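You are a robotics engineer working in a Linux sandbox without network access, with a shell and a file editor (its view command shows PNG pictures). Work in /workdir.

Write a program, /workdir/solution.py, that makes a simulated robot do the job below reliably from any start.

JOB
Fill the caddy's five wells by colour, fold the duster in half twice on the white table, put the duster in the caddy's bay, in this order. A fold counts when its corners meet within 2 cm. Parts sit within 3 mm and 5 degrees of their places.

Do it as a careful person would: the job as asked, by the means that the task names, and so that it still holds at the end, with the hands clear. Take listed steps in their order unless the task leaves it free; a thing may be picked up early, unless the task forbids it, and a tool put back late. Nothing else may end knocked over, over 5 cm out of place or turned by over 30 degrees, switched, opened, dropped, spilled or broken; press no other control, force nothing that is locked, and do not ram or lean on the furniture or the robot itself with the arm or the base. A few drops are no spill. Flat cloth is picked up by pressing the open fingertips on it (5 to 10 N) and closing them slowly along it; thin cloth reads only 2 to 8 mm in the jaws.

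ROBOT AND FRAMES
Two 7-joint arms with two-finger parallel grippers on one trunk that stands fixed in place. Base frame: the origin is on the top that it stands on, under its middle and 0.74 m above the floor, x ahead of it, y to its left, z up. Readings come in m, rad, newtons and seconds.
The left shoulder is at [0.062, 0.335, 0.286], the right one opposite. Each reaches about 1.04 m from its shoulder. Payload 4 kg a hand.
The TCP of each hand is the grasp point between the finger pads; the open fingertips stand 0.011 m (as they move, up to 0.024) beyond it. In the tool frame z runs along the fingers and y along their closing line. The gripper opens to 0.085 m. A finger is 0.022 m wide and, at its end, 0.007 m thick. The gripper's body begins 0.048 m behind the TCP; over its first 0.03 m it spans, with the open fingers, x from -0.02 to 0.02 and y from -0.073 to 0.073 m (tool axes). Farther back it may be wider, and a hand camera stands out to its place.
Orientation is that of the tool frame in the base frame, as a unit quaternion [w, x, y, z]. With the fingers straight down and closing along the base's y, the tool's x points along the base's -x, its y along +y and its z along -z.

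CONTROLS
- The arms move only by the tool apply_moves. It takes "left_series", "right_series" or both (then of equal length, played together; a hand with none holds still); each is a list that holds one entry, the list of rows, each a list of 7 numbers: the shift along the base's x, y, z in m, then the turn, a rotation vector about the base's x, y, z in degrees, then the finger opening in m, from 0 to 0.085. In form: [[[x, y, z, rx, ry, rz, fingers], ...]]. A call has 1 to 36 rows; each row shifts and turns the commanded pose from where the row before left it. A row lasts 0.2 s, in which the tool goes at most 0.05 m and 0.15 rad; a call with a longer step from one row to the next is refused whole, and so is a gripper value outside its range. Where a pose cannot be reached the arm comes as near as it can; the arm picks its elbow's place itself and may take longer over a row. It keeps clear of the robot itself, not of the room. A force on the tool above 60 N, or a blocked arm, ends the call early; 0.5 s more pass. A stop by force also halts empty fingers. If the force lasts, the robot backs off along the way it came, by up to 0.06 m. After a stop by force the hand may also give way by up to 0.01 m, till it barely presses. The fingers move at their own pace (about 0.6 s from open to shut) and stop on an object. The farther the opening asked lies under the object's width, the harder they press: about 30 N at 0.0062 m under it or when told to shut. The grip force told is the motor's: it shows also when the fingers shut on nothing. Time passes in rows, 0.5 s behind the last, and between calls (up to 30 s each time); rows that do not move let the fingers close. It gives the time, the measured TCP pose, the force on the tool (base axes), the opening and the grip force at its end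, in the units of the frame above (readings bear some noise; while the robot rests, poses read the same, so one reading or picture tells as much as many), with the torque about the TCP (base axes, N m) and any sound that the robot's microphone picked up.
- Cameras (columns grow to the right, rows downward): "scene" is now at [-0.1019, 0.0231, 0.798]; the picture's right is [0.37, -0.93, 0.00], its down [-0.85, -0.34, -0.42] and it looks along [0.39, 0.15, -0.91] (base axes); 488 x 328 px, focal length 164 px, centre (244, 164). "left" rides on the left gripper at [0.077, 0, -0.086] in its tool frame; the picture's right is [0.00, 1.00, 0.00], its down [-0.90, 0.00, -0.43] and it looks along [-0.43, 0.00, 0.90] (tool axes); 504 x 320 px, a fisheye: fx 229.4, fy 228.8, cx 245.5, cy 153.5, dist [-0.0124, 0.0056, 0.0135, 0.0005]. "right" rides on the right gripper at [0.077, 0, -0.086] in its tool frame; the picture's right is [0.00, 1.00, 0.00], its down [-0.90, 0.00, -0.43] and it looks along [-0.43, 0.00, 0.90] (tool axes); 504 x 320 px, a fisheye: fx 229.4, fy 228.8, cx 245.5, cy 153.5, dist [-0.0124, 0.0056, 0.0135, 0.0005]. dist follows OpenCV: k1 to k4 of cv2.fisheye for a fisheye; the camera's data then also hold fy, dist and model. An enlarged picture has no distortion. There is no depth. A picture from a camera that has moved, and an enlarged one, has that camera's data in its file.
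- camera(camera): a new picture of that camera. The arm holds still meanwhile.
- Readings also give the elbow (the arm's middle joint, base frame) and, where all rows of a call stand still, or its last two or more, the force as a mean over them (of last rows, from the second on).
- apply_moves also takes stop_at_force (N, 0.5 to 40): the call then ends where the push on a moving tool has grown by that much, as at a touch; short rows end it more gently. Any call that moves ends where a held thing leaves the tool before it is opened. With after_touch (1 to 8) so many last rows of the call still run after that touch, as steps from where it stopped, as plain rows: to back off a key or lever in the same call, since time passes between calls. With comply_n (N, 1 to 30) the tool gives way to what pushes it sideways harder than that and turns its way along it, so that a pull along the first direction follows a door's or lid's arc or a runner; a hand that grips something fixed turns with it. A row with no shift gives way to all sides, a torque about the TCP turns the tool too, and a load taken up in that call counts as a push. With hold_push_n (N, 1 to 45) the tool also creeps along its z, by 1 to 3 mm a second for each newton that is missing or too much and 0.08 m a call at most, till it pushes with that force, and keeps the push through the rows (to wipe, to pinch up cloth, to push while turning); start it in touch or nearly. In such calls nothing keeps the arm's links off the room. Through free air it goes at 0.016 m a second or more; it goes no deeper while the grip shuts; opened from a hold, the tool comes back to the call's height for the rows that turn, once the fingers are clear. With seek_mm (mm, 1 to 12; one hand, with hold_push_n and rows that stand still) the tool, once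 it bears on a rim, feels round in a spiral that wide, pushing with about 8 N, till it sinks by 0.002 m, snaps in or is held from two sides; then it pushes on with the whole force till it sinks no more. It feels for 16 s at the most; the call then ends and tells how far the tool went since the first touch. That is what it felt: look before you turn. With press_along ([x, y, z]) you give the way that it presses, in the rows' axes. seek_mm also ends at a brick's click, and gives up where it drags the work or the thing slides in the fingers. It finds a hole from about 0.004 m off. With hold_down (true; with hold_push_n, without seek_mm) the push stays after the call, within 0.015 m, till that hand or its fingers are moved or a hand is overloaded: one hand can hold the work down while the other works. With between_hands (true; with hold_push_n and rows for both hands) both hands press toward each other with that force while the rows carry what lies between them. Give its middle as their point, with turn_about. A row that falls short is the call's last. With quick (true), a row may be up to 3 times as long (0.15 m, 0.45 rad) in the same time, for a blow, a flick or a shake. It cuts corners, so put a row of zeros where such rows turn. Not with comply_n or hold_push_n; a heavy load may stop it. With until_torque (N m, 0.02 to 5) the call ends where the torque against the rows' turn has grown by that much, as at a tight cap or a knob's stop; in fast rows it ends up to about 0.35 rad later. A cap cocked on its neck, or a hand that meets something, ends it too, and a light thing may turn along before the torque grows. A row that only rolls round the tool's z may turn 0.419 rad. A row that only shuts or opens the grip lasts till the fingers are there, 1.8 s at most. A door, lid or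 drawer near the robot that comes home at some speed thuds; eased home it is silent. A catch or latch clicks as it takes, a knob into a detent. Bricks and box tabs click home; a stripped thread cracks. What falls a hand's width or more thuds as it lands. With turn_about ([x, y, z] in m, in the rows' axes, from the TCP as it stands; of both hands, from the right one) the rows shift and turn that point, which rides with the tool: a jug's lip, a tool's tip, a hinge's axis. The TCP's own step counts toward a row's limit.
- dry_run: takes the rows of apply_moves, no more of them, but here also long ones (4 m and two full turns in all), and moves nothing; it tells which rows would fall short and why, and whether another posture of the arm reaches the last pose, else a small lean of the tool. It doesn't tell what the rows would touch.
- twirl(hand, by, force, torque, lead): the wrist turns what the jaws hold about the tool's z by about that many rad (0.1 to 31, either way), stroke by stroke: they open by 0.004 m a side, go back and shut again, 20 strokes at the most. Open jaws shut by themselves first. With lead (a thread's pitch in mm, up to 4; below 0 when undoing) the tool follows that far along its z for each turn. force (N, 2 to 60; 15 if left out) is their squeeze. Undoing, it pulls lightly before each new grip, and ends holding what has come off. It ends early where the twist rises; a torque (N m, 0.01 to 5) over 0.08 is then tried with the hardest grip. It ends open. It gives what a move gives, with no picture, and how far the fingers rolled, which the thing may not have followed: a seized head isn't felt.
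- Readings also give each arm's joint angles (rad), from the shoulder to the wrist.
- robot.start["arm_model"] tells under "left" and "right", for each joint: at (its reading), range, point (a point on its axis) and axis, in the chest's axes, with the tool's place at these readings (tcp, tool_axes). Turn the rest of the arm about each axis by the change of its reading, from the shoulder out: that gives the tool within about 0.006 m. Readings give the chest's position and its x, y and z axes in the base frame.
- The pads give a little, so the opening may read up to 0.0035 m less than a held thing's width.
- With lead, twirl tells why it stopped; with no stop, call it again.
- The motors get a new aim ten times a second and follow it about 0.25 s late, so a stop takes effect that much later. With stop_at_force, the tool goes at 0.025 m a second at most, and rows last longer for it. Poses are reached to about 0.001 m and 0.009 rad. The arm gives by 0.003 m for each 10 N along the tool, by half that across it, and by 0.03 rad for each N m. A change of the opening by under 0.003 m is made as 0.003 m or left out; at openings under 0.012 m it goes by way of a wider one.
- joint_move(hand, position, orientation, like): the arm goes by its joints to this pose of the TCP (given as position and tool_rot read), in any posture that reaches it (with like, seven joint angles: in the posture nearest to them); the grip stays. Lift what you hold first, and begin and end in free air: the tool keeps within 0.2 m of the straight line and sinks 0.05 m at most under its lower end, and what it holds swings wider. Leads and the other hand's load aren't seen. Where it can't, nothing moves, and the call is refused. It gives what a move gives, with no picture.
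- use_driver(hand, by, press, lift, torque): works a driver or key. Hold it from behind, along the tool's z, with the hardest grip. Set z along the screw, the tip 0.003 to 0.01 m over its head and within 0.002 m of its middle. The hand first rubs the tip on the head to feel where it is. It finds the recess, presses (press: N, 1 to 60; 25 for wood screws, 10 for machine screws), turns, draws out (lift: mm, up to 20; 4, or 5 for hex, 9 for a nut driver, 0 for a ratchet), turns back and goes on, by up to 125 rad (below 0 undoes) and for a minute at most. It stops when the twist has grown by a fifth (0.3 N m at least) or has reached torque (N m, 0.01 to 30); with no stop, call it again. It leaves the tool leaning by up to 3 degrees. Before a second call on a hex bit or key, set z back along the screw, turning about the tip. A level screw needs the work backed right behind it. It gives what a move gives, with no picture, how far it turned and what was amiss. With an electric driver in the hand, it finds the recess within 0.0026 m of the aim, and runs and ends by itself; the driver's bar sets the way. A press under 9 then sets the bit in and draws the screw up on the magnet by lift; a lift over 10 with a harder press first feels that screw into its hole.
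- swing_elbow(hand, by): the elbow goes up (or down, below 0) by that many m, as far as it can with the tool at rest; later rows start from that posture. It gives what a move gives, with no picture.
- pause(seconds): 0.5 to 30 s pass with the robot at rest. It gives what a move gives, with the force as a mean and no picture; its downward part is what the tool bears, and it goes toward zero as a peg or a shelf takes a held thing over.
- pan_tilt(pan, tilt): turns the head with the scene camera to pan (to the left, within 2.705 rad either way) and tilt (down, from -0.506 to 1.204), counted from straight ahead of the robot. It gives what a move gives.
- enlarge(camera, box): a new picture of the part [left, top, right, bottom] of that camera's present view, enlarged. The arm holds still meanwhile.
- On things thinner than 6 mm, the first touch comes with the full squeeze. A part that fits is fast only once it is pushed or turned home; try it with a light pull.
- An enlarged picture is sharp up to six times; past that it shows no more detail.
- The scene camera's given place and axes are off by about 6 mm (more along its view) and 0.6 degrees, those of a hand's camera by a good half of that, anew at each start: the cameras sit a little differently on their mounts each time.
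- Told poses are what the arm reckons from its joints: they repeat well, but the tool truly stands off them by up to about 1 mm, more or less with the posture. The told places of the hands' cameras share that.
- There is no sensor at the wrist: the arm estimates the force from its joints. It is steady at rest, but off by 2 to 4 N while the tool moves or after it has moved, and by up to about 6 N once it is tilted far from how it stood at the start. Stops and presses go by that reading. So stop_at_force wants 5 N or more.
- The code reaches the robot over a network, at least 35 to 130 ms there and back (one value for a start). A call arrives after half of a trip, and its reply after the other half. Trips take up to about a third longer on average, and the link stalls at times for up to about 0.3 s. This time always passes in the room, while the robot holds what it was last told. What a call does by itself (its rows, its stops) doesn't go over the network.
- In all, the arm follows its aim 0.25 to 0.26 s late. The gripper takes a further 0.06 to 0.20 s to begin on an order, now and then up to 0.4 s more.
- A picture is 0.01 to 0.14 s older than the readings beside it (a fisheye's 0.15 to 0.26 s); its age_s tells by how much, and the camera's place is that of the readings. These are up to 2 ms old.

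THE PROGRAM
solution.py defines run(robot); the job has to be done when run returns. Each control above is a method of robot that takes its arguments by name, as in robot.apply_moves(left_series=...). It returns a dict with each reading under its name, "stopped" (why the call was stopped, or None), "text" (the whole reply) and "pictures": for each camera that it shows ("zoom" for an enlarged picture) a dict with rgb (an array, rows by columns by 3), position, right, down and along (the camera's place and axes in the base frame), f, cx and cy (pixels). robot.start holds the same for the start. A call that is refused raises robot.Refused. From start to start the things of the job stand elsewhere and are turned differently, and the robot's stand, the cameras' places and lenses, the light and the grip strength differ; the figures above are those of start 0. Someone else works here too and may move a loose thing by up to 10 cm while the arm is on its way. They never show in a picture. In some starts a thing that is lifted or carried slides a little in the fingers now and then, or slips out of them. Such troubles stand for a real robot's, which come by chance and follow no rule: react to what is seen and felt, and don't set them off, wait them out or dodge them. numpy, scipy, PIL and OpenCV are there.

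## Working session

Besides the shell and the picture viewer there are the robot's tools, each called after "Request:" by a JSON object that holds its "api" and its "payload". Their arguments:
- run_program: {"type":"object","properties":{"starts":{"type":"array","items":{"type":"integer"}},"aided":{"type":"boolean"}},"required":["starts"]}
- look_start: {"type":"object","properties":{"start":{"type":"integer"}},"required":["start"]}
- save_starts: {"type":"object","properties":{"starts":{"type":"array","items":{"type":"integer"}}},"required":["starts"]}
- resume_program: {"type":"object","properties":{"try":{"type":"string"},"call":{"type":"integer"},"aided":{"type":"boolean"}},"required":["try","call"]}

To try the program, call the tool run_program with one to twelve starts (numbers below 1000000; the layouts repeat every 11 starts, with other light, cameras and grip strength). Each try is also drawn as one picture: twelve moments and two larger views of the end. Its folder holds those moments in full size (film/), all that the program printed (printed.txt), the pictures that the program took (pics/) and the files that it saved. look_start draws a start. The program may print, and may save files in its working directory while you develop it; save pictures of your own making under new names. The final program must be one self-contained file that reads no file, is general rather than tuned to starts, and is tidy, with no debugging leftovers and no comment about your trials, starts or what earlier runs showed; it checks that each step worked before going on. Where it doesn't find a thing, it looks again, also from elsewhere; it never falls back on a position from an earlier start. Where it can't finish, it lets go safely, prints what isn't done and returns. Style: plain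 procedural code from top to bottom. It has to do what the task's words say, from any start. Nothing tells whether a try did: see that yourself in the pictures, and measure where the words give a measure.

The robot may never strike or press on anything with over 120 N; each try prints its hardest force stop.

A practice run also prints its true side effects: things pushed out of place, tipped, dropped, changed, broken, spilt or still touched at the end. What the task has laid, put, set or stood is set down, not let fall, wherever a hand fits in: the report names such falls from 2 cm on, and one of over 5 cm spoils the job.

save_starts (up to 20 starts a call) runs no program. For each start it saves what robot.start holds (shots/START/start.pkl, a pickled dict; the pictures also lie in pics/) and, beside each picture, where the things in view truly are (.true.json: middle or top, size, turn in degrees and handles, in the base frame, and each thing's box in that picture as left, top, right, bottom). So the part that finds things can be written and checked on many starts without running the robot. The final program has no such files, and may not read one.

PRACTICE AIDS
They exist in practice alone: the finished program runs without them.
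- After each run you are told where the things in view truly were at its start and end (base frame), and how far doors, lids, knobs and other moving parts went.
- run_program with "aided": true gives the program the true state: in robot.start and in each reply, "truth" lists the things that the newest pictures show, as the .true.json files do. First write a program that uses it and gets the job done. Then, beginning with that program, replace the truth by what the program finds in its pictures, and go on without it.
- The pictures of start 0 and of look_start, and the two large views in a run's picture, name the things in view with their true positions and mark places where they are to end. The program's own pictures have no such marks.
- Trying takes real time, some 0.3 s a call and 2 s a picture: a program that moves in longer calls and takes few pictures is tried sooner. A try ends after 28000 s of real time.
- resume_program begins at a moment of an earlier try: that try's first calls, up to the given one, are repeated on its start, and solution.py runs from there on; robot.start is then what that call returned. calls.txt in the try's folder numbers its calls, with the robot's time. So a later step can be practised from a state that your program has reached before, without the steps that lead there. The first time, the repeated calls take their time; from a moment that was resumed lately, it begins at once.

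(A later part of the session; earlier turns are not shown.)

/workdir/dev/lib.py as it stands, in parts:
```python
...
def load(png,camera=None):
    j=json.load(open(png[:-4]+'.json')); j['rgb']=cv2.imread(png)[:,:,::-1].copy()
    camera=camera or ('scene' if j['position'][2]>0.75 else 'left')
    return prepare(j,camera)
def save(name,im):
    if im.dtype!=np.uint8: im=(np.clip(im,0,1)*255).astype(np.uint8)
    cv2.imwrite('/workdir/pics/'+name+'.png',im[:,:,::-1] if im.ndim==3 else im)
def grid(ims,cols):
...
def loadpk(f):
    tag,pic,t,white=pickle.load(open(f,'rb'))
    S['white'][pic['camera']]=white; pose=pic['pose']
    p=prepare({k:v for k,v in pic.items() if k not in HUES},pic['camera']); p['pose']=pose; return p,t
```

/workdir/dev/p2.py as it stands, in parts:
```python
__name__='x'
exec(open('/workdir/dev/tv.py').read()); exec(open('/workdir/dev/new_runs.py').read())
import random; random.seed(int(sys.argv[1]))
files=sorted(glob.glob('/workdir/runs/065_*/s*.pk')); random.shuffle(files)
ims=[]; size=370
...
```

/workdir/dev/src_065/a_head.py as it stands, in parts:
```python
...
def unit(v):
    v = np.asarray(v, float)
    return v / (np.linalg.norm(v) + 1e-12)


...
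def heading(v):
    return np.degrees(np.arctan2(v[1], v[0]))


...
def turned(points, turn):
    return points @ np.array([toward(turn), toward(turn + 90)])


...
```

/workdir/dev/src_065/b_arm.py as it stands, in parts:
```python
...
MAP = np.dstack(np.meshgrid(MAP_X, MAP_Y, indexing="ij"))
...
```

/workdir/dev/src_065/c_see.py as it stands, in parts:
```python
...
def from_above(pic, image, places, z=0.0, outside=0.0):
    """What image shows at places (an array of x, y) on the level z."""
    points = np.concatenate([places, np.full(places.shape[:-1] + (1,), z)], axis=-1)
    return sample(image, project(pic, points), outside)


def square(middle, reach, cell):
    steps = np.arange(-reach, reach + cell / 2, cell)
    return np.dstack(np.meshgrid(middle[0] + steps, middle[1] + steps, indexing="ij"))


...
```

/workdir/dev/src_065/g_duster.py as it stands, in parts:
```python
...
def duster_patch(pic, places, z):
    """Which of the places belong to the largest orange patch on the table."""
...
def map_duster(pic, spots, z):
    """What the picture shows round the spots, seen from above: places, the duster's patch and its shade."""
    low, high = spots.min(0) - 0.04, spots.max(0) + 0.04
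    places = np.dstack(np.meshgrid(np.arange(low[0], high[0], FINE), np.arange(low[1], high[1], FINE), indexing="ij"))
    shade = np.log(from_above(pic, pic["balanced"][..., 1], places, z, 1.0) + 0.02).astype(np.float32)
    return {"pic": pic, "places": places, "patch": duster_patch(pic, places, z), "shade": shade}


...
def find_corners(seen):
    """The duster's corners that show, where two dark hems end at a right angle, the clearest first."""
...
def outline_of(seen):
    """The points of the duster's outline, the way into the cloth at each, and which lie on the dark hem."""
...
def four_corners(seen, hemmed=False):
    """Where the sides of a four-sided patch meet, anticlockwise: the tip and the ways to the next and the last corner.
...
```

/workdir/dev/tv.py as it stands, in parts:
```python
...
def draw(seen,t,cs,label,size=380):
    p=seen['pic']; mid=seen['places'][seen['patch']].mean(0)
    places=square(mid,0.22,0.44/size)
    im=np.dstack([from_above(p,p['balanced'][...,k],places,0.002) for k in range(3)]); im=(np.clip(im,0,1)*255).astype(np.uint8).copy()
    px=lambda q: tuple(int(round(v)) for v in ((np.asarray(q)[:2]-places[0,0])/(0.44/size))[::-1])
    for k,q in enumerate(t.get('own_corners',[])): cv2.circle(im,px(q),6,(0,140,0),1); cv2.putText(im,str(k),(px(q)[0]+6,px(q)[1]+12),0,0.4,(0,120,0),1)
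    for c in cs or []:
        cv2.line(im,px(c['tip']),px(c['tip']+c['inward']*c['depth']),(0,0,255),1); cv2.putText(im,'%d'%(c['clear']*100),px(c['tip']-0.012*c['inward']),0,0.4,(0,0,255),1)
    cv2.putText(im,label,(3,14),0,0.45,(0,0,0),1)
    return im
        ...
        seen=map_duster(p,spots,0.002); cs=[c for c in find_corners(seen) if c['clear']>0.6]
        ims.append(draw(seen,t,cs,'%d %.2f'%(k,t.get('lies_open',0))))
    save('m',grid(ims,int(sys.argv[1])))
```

View /workdir/pics/m.png

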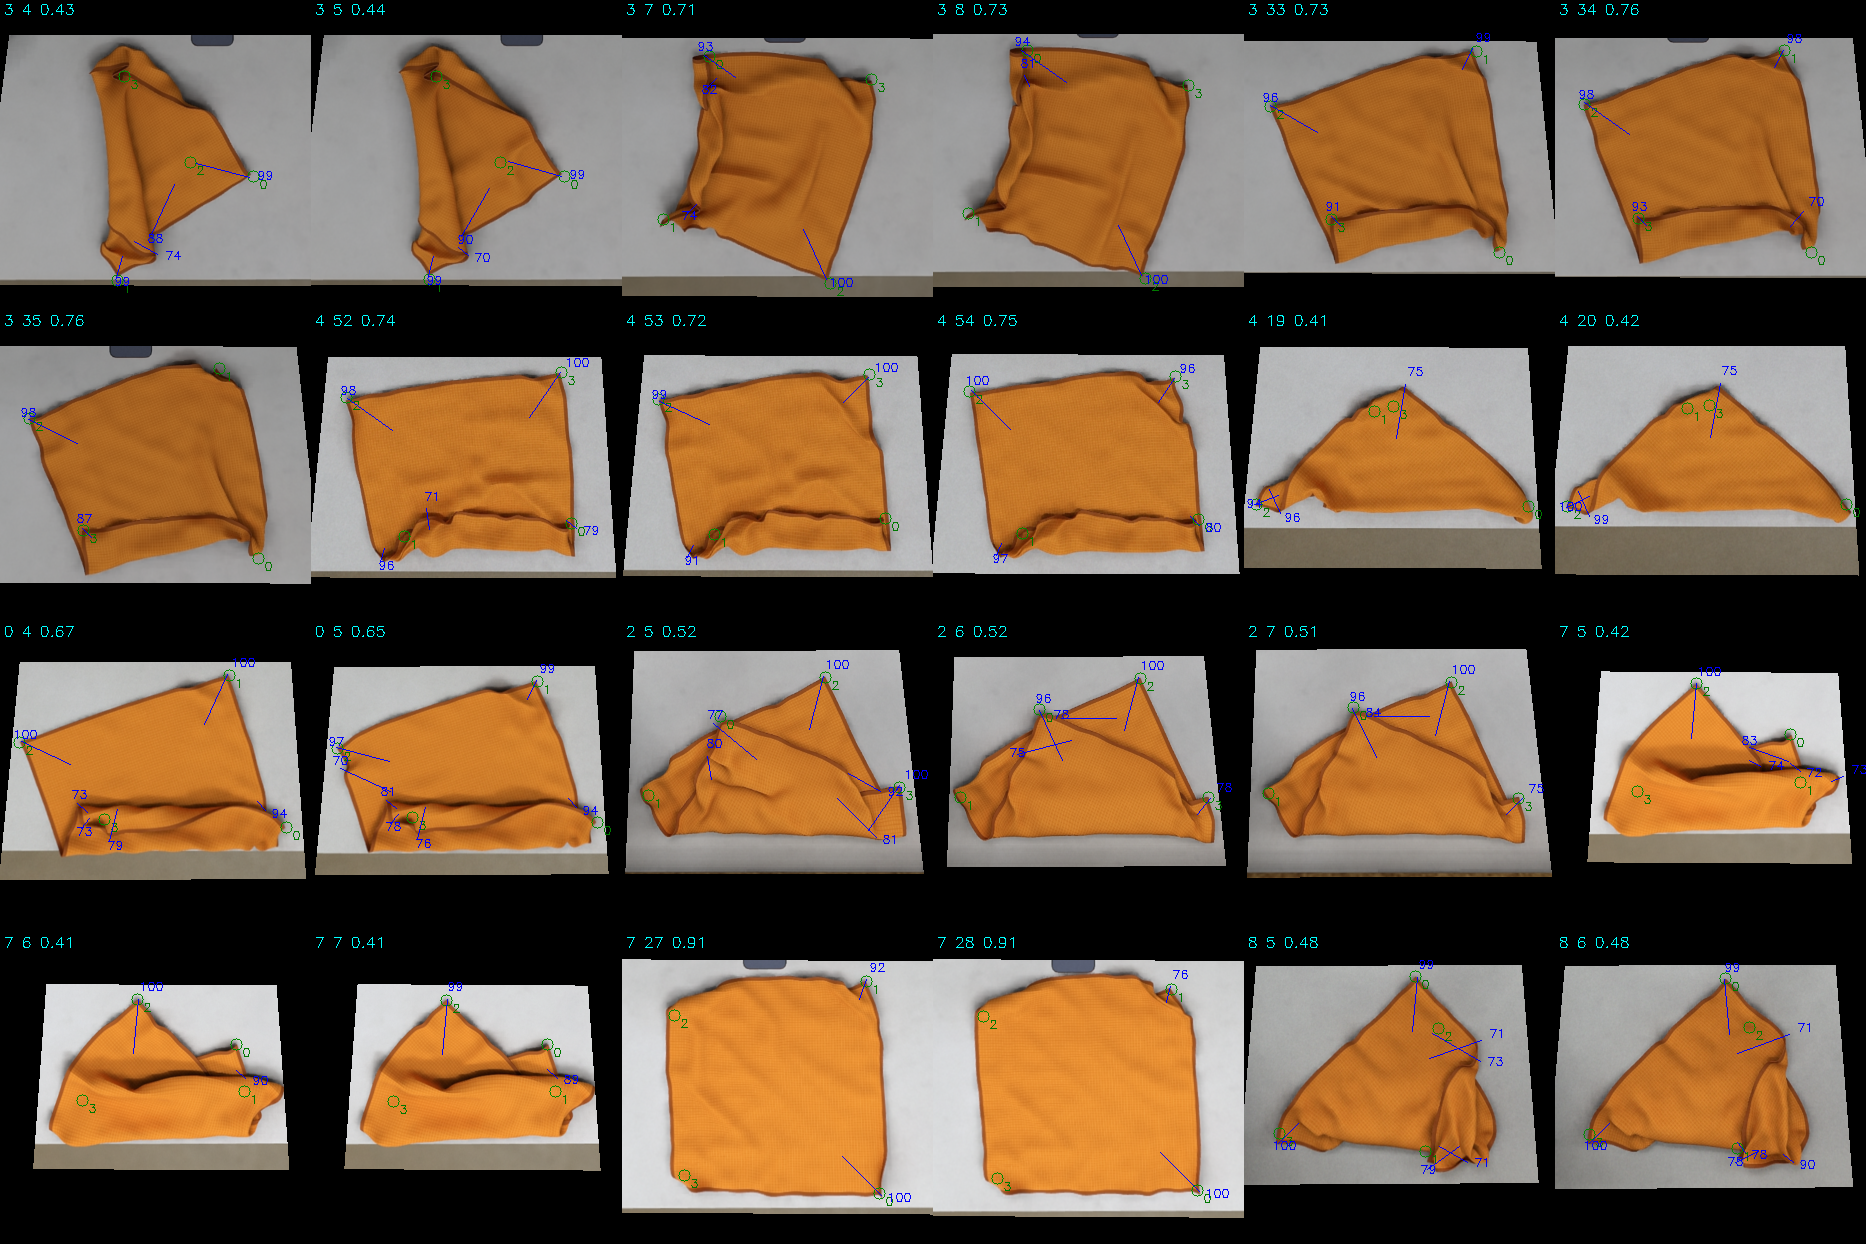

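```bash
cd /workdir; grep -h "seated" runs/065_*/log.txt | awk '{printf "%s/%s ", $4,$5} END{print ""}'; grep -h "held" runs/065_*/log.txt | grep -v STOP | sed 's/.*held//' | awk '{printf "%s |", $0} END{print ""}' | cut -c1-3000; grep -A6 -m1 seated runs/065_start5/log.txt | cut -c1-200; sed -n '/^def survey(/,/^def [a-z_]*(.*$/p' src/e_find.py; sed -n '/^def note_parts/,/^def s/p' src/e_find.py | head -40
```

```text
0.8317/0.4296 0.8698/0.3241 0.8935/0.6235 0.7535/0.49 0.9244/0.6116 0.6986/0.3686 0.7816/0.3881 0.8697/0.447 0.6141/0.1901 0.898/0.4125 0.8927/0.6031 0.9635/0.6166 0.8725/0.3538 0.9561/0.6467 0.9109/0.3846 0.9101/0.5173 0.9634/0.5054 0.9068/0.1773 0.8907/0.6433 0.8257/0.458 0.6236/0.232 0.8707/0.4579 0.7088/0.2331 0.8622/0.5735 0.7857/0.4605 0.842/0.5897 0.8778/0.4888 0.7448/0.4198 0.8485/0.6453 0.5365/0.3347 0.8573/0.4273 0.8689/0.3895 0.8152/0.4123 0.835/0.2183 0.9073/0.6104 0.8956/0.4207 0.8698/0.3372 0.8848/0.6276 0.7381/0.503 0.9207/0.69 0.8315/0.3962 0.8719/0.4676 0.9355/0.5004 0.871/0.3062 0.9317/0.6172 0.7436/0.4148 0.8406/0.6401 
 [-0.0003 -2.2375] 0.8358 0.8198 | [-0.0003 -0.0667] 0.6888 0.6839 | [ 0.0023 -3.9068] 0.7639 0.7189 | [-0.0024 -3.7639] 0.6812 0.5952 | [-0.0046 14.9526] 0.7409 0.6977 | [ 0.0079 -1.4926] 0.8293 0.6429 | [-0.0045 15.0966] 0.7482 0.7077 | [ 0.0008 -1.9883] 0.8456 0.842 | [-0.0044 15.2603] 0.756 0.7132 | [  0.0151 -12.4099] 0.756 0.5091 | [-0.0025 16.3682] 0.7464 0.724 | [ 0.0153 -7.3431] 0.8395 0.4349 | [-0.0048 15.4006] 0.7478 0.7025 | [ 0.0015 -2.6067] 0.8378 0.8251 | [0.0003 0.5464] 0.8004 0.7972 | [0.0012 0.224 ] 0.827 0.7905 | [ 0.003 -1.418] 0.7146 0.6547 | [ 0.001  -0.9099] 0.7799 0.7623 | [ 0.0016 -0.034 ] 0.6745 0.6428 | from two sides; the commanded pose is now the measured one | [-0.0016 10.9783] 0.7711 0.7477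 | [  0.0024 -12.964 ] 0.8775 0.8178 | [-0.0021 11.7693] 0.7705 0.7466 | [  0.0027 -13.2656] 0.8648 0.8301 | [-0.0025 12.3006] 0.7751 0.7454 | [  0.0028 -13.6348] 0.8464 0.8262 | [-0.0021 12.0851] 0.7571 0.7209 | [  0.0029 -13.199 ] 0.8491 0.8279 | [-0.0019 11.6278] 0.7779 0.7346 | [-0.0017 -0.8748] 0.846 0.8166 | [-0.0023 11.7874] 0.7627 0.7243 | [-0.0016 -0.0151] 0.8493 0.8272 | [-0.0022 11.5481] 0.7801 0.746 | [-0.0017 -0.2519] 0.8373 0.8214 | [-0.002  11.6569] 0.7854 0.7515 | [-0.0027 -5.945 ] 0.8404 0.8207 | [-0.0022 11.4133] 0.7892 0.7622 | [  0.0027 -12.1367] 0.8532 0.8346 | [-0.0025 10.773 ] 0.7813 0.7626 | [  0.0031 -12.9133] 0.8497 0.8246 | [-0.0009 -0.954 ] 0.902 0.8515 | [ 0.001  -2.3785] 0.6939 0.6707 | [-0.0002 -1.8072] 0.7888 0.7639 | [-0.0001  0.7113] 0.6995 0.6925 | [-0.0006  1.1313] 0.8369 0.8316 | [-0.0002 -0.5403] 0.8706 0.8504 | [ 0.0366 11.5295] 0.6713 0.6328 | [  0.0085 -14.8441] 0.5164 0.475 | [-0.0002  0.635 ] 0.8055 0.8027 | [-0.0004  0.9434] 0.9062 0.892 | [ 0.0018 -0.0201] 0.6889 0.6684 | [ 0.0004 -1.6386] 0.7762 0.7643 | [-0.0003 -0.2751] 0.6802 0.6748 | [-0.0035 13.3351] 0.7814 0.7593 | [ 0.0003 -0.0462] 0.8355 0.8344 | [-0.0035 13.8192] 0.7694 0.7576 | [ 0.0005 -0.0926] 0.8294 0.8269 | [-0.0035 13.6258] 0.7787 0.7542 | [  0.0067 -12.6068] 0.8406 0.7962 | [-0.0005  8.459 ] 0.7654 0.7378 | [ 0.0072 -7.3846] 0.8563 0.8103 | [0.0024 2.9257] 0.7622 0.7338 | [ 0.0031 -1.1931] 0.8027 0.7035 | [ 0.0039 -5.7666] 0.6811 0.6111 | [-0.0001 -0.1061] 0.7129 0.711 | [ 0.0057 -3.3769] 0.6795 0.5499 | from two sides; the commanded pose is now the measured one | [ 0.0038 -2.4483] 0.7267 0.6623 | [0.0113 3.5988] 0.6354 0.3734 | [ 0.0043 -0.2812] 0.797 0.7351 | [-0.    -2.286] 0.8206 0.7823 | [0.0046 1.8186] 0.6486 0.5755 | [ 0.002  -3.0054] 0.7176 0.6871 | [-0.0003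 -4.043 ] 0.6481 0.6061 | [0.0022 2.951 ] 0.8312 0.7308 | [ 0.     -2.9949] 0.6353 0.6093 | [-0.0015  3.3984] 0.7308 0.7297 | [-0.      3.5885] 0.9 0.8972 | [-0.001  -0.3924] 0.7324 0.7136 | [0.0018 2.3689] 0.9036 0.8263 | from two sides; the commanded pose is now the measured one | [-0.003   1.6458] 0.778 0.6453 | [ 0.0005 -1.9044] 0.828 0.801 | [ 0.0018 -3.2363] 0.6568 0.6328 | [ 0.0065 -1.3586] 0.7403 0.5883 | [ 0.0012 -2.3177] 0.6289 0.5996 | [0.001 0.37 
[225 284s] seated 0.5365 0.3347
[238 296s] survey scene purple 0.0 None None
[238 296s] survey scene yellow 0.7216 [ 0.1393 -0.0677  0.    ] [0. 0. 1.]
[238 296s] survey scene green 0.8359 [ 0.0598 -0.1862  0.    ] [0. 0. 1.]
[238 296s] survey scene red 0.8658 [ 0.2911 -0.051   0.    ] [0. 0. 1.]
[238 296s] survey scene blue 0.9366 [ 0.3607 -0.1949  0.    ] [0. 0. 1.]
[241 298s] survey scene purple 0.0 None None
def survey(wanted):
    """Looks where the loose parts and the duster are, from more places until the wanted ones are found."""
    def found():
        return all(part["colour"] in S["loose"] or part["colour"] in S["filled"] for part in wanted)

    middle = np.array([0.22, 0.0])
    for aside in (False, True):
        if aside:
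            park(*HANDS)
        pic = look("scene", [[x, y, 0] for x in (-0.04, 0.52) for y in (-0.36, 0.36)])
        note_heap(pic)
        note_parts(pic, middle, 0.4)
        if found():
            return
    places = [(0.13, 0.0), bay_frame()[0], (0.3, 0.25), (0.3, -0.25), (0.4, 0.0), (0.0, 0.15), (0.0, -0.15)]
    for hand in (S["near"], other(S["near"])):
        for place in places:
            if view(hand, at(place, 0), 0.33, 25, (0, 40, -40, 80, -80, 120, -120)):
                note_parts(look(hand), np.array(place), 0.3)
                if found():
                    break
        park(hand)
        if found():
            return


def study_fallen(part):
def note_parts(pic, middle, reach, but=None):
    """Notes the loose parts that the picture shows."""
    for part in PARTS:
        if part["colour"] not in S["filled"] and part["colour"] != but:
            score, foot, axis = find_part(pic, part, middle, reach)
            trace("survey", pic["camera"], part["colour"], score, foot, axis)
            if score > (0.6 if part["colour"] in S["loose"] else 0.42):
                S["loose"][part["colour"]] = foot, axis


def survey(wanted):
```

```bash
cd /workdir; cat > dev/p3.py <<'E'
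__name__='x'
exec(open('/workdir/dev/tv.py').read())
files=sorted(glob.glob('/workdir/runs/065_*/s*.pk')+glob.glob('/workdir/runs/051_*/s*.pk')+glob.glob('/workdir/runs/039_*/s*.pk'))
ims=[]
for f in files:
    tag,pic,t,white=pickle.load(open(f,'rb'))
    if t.get('lies_open',0)<0.83: continue
    p,t=loadpk(f)
    spots=MAP[duster_patch(p,MAP,0.002)]
    seen=map_duster(p,spots,0.002); outline=outline_of(seen)[0]; true=np.array(t['own_corners'])
    cs=find_corners(seen)
    for c in four_corners(seen,hemmed=True):
        if c is None: print(f[14:],None); continue
        g=np.linalg.norm(outline-c['tip'],axis=1).min(); k=np.argmin(np.linalg.norm(true[:,:2]-c['tip'],axis=1)); e=np.linalg.norm(true[k,:2]-c['tip'])
        best=max([x['clear'] for x in cs if np.linalg.norm(x['tip']-c['tip'])<0.012 and x['inward']@unit(c['ways'][0]+c['ways'][1])>0.8]+[0])
        inw=unit(c['ways'][0]+c['ways'][1])
        places=c['tip']+0.025*inw+turned(square((0,0),0.05,0.0007),heading(inw)-45)
        im=np.dstack([from_above(p,p['balanced'][...,k],places,0.002) for k in range(3)]); im=(np.clip(im,0,1)*255).astype(np.uint8).copy()
        cv2.putText(im,'g%.0f e%.0f z%.0f c%.0f'%(g*1000,e*1000,true[k,2]*1000,best*100),(2,12),0,0.42,(0,0,255),1); cv2.putText(im,'%s k%d'%(f[23:-3],k),(2,138),0,0.42,(0,0,0),1)
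        ims.append((g,im))
ims.sort(key=lambda x:x[0]); save('m',grid([i for _,i in ims],13))
E
python3 dev/p3.py
```

```text
051_start4/s02.pk None
051_start4/s02.pk None
065_start2/s29.pk None
065_start2/s30.pk None
065_start4/s23.pk None
065_start7/s09.pk None
065_start8/s08.pk None
065_start8/s09.pk None
065_start8/s53.pk None
```

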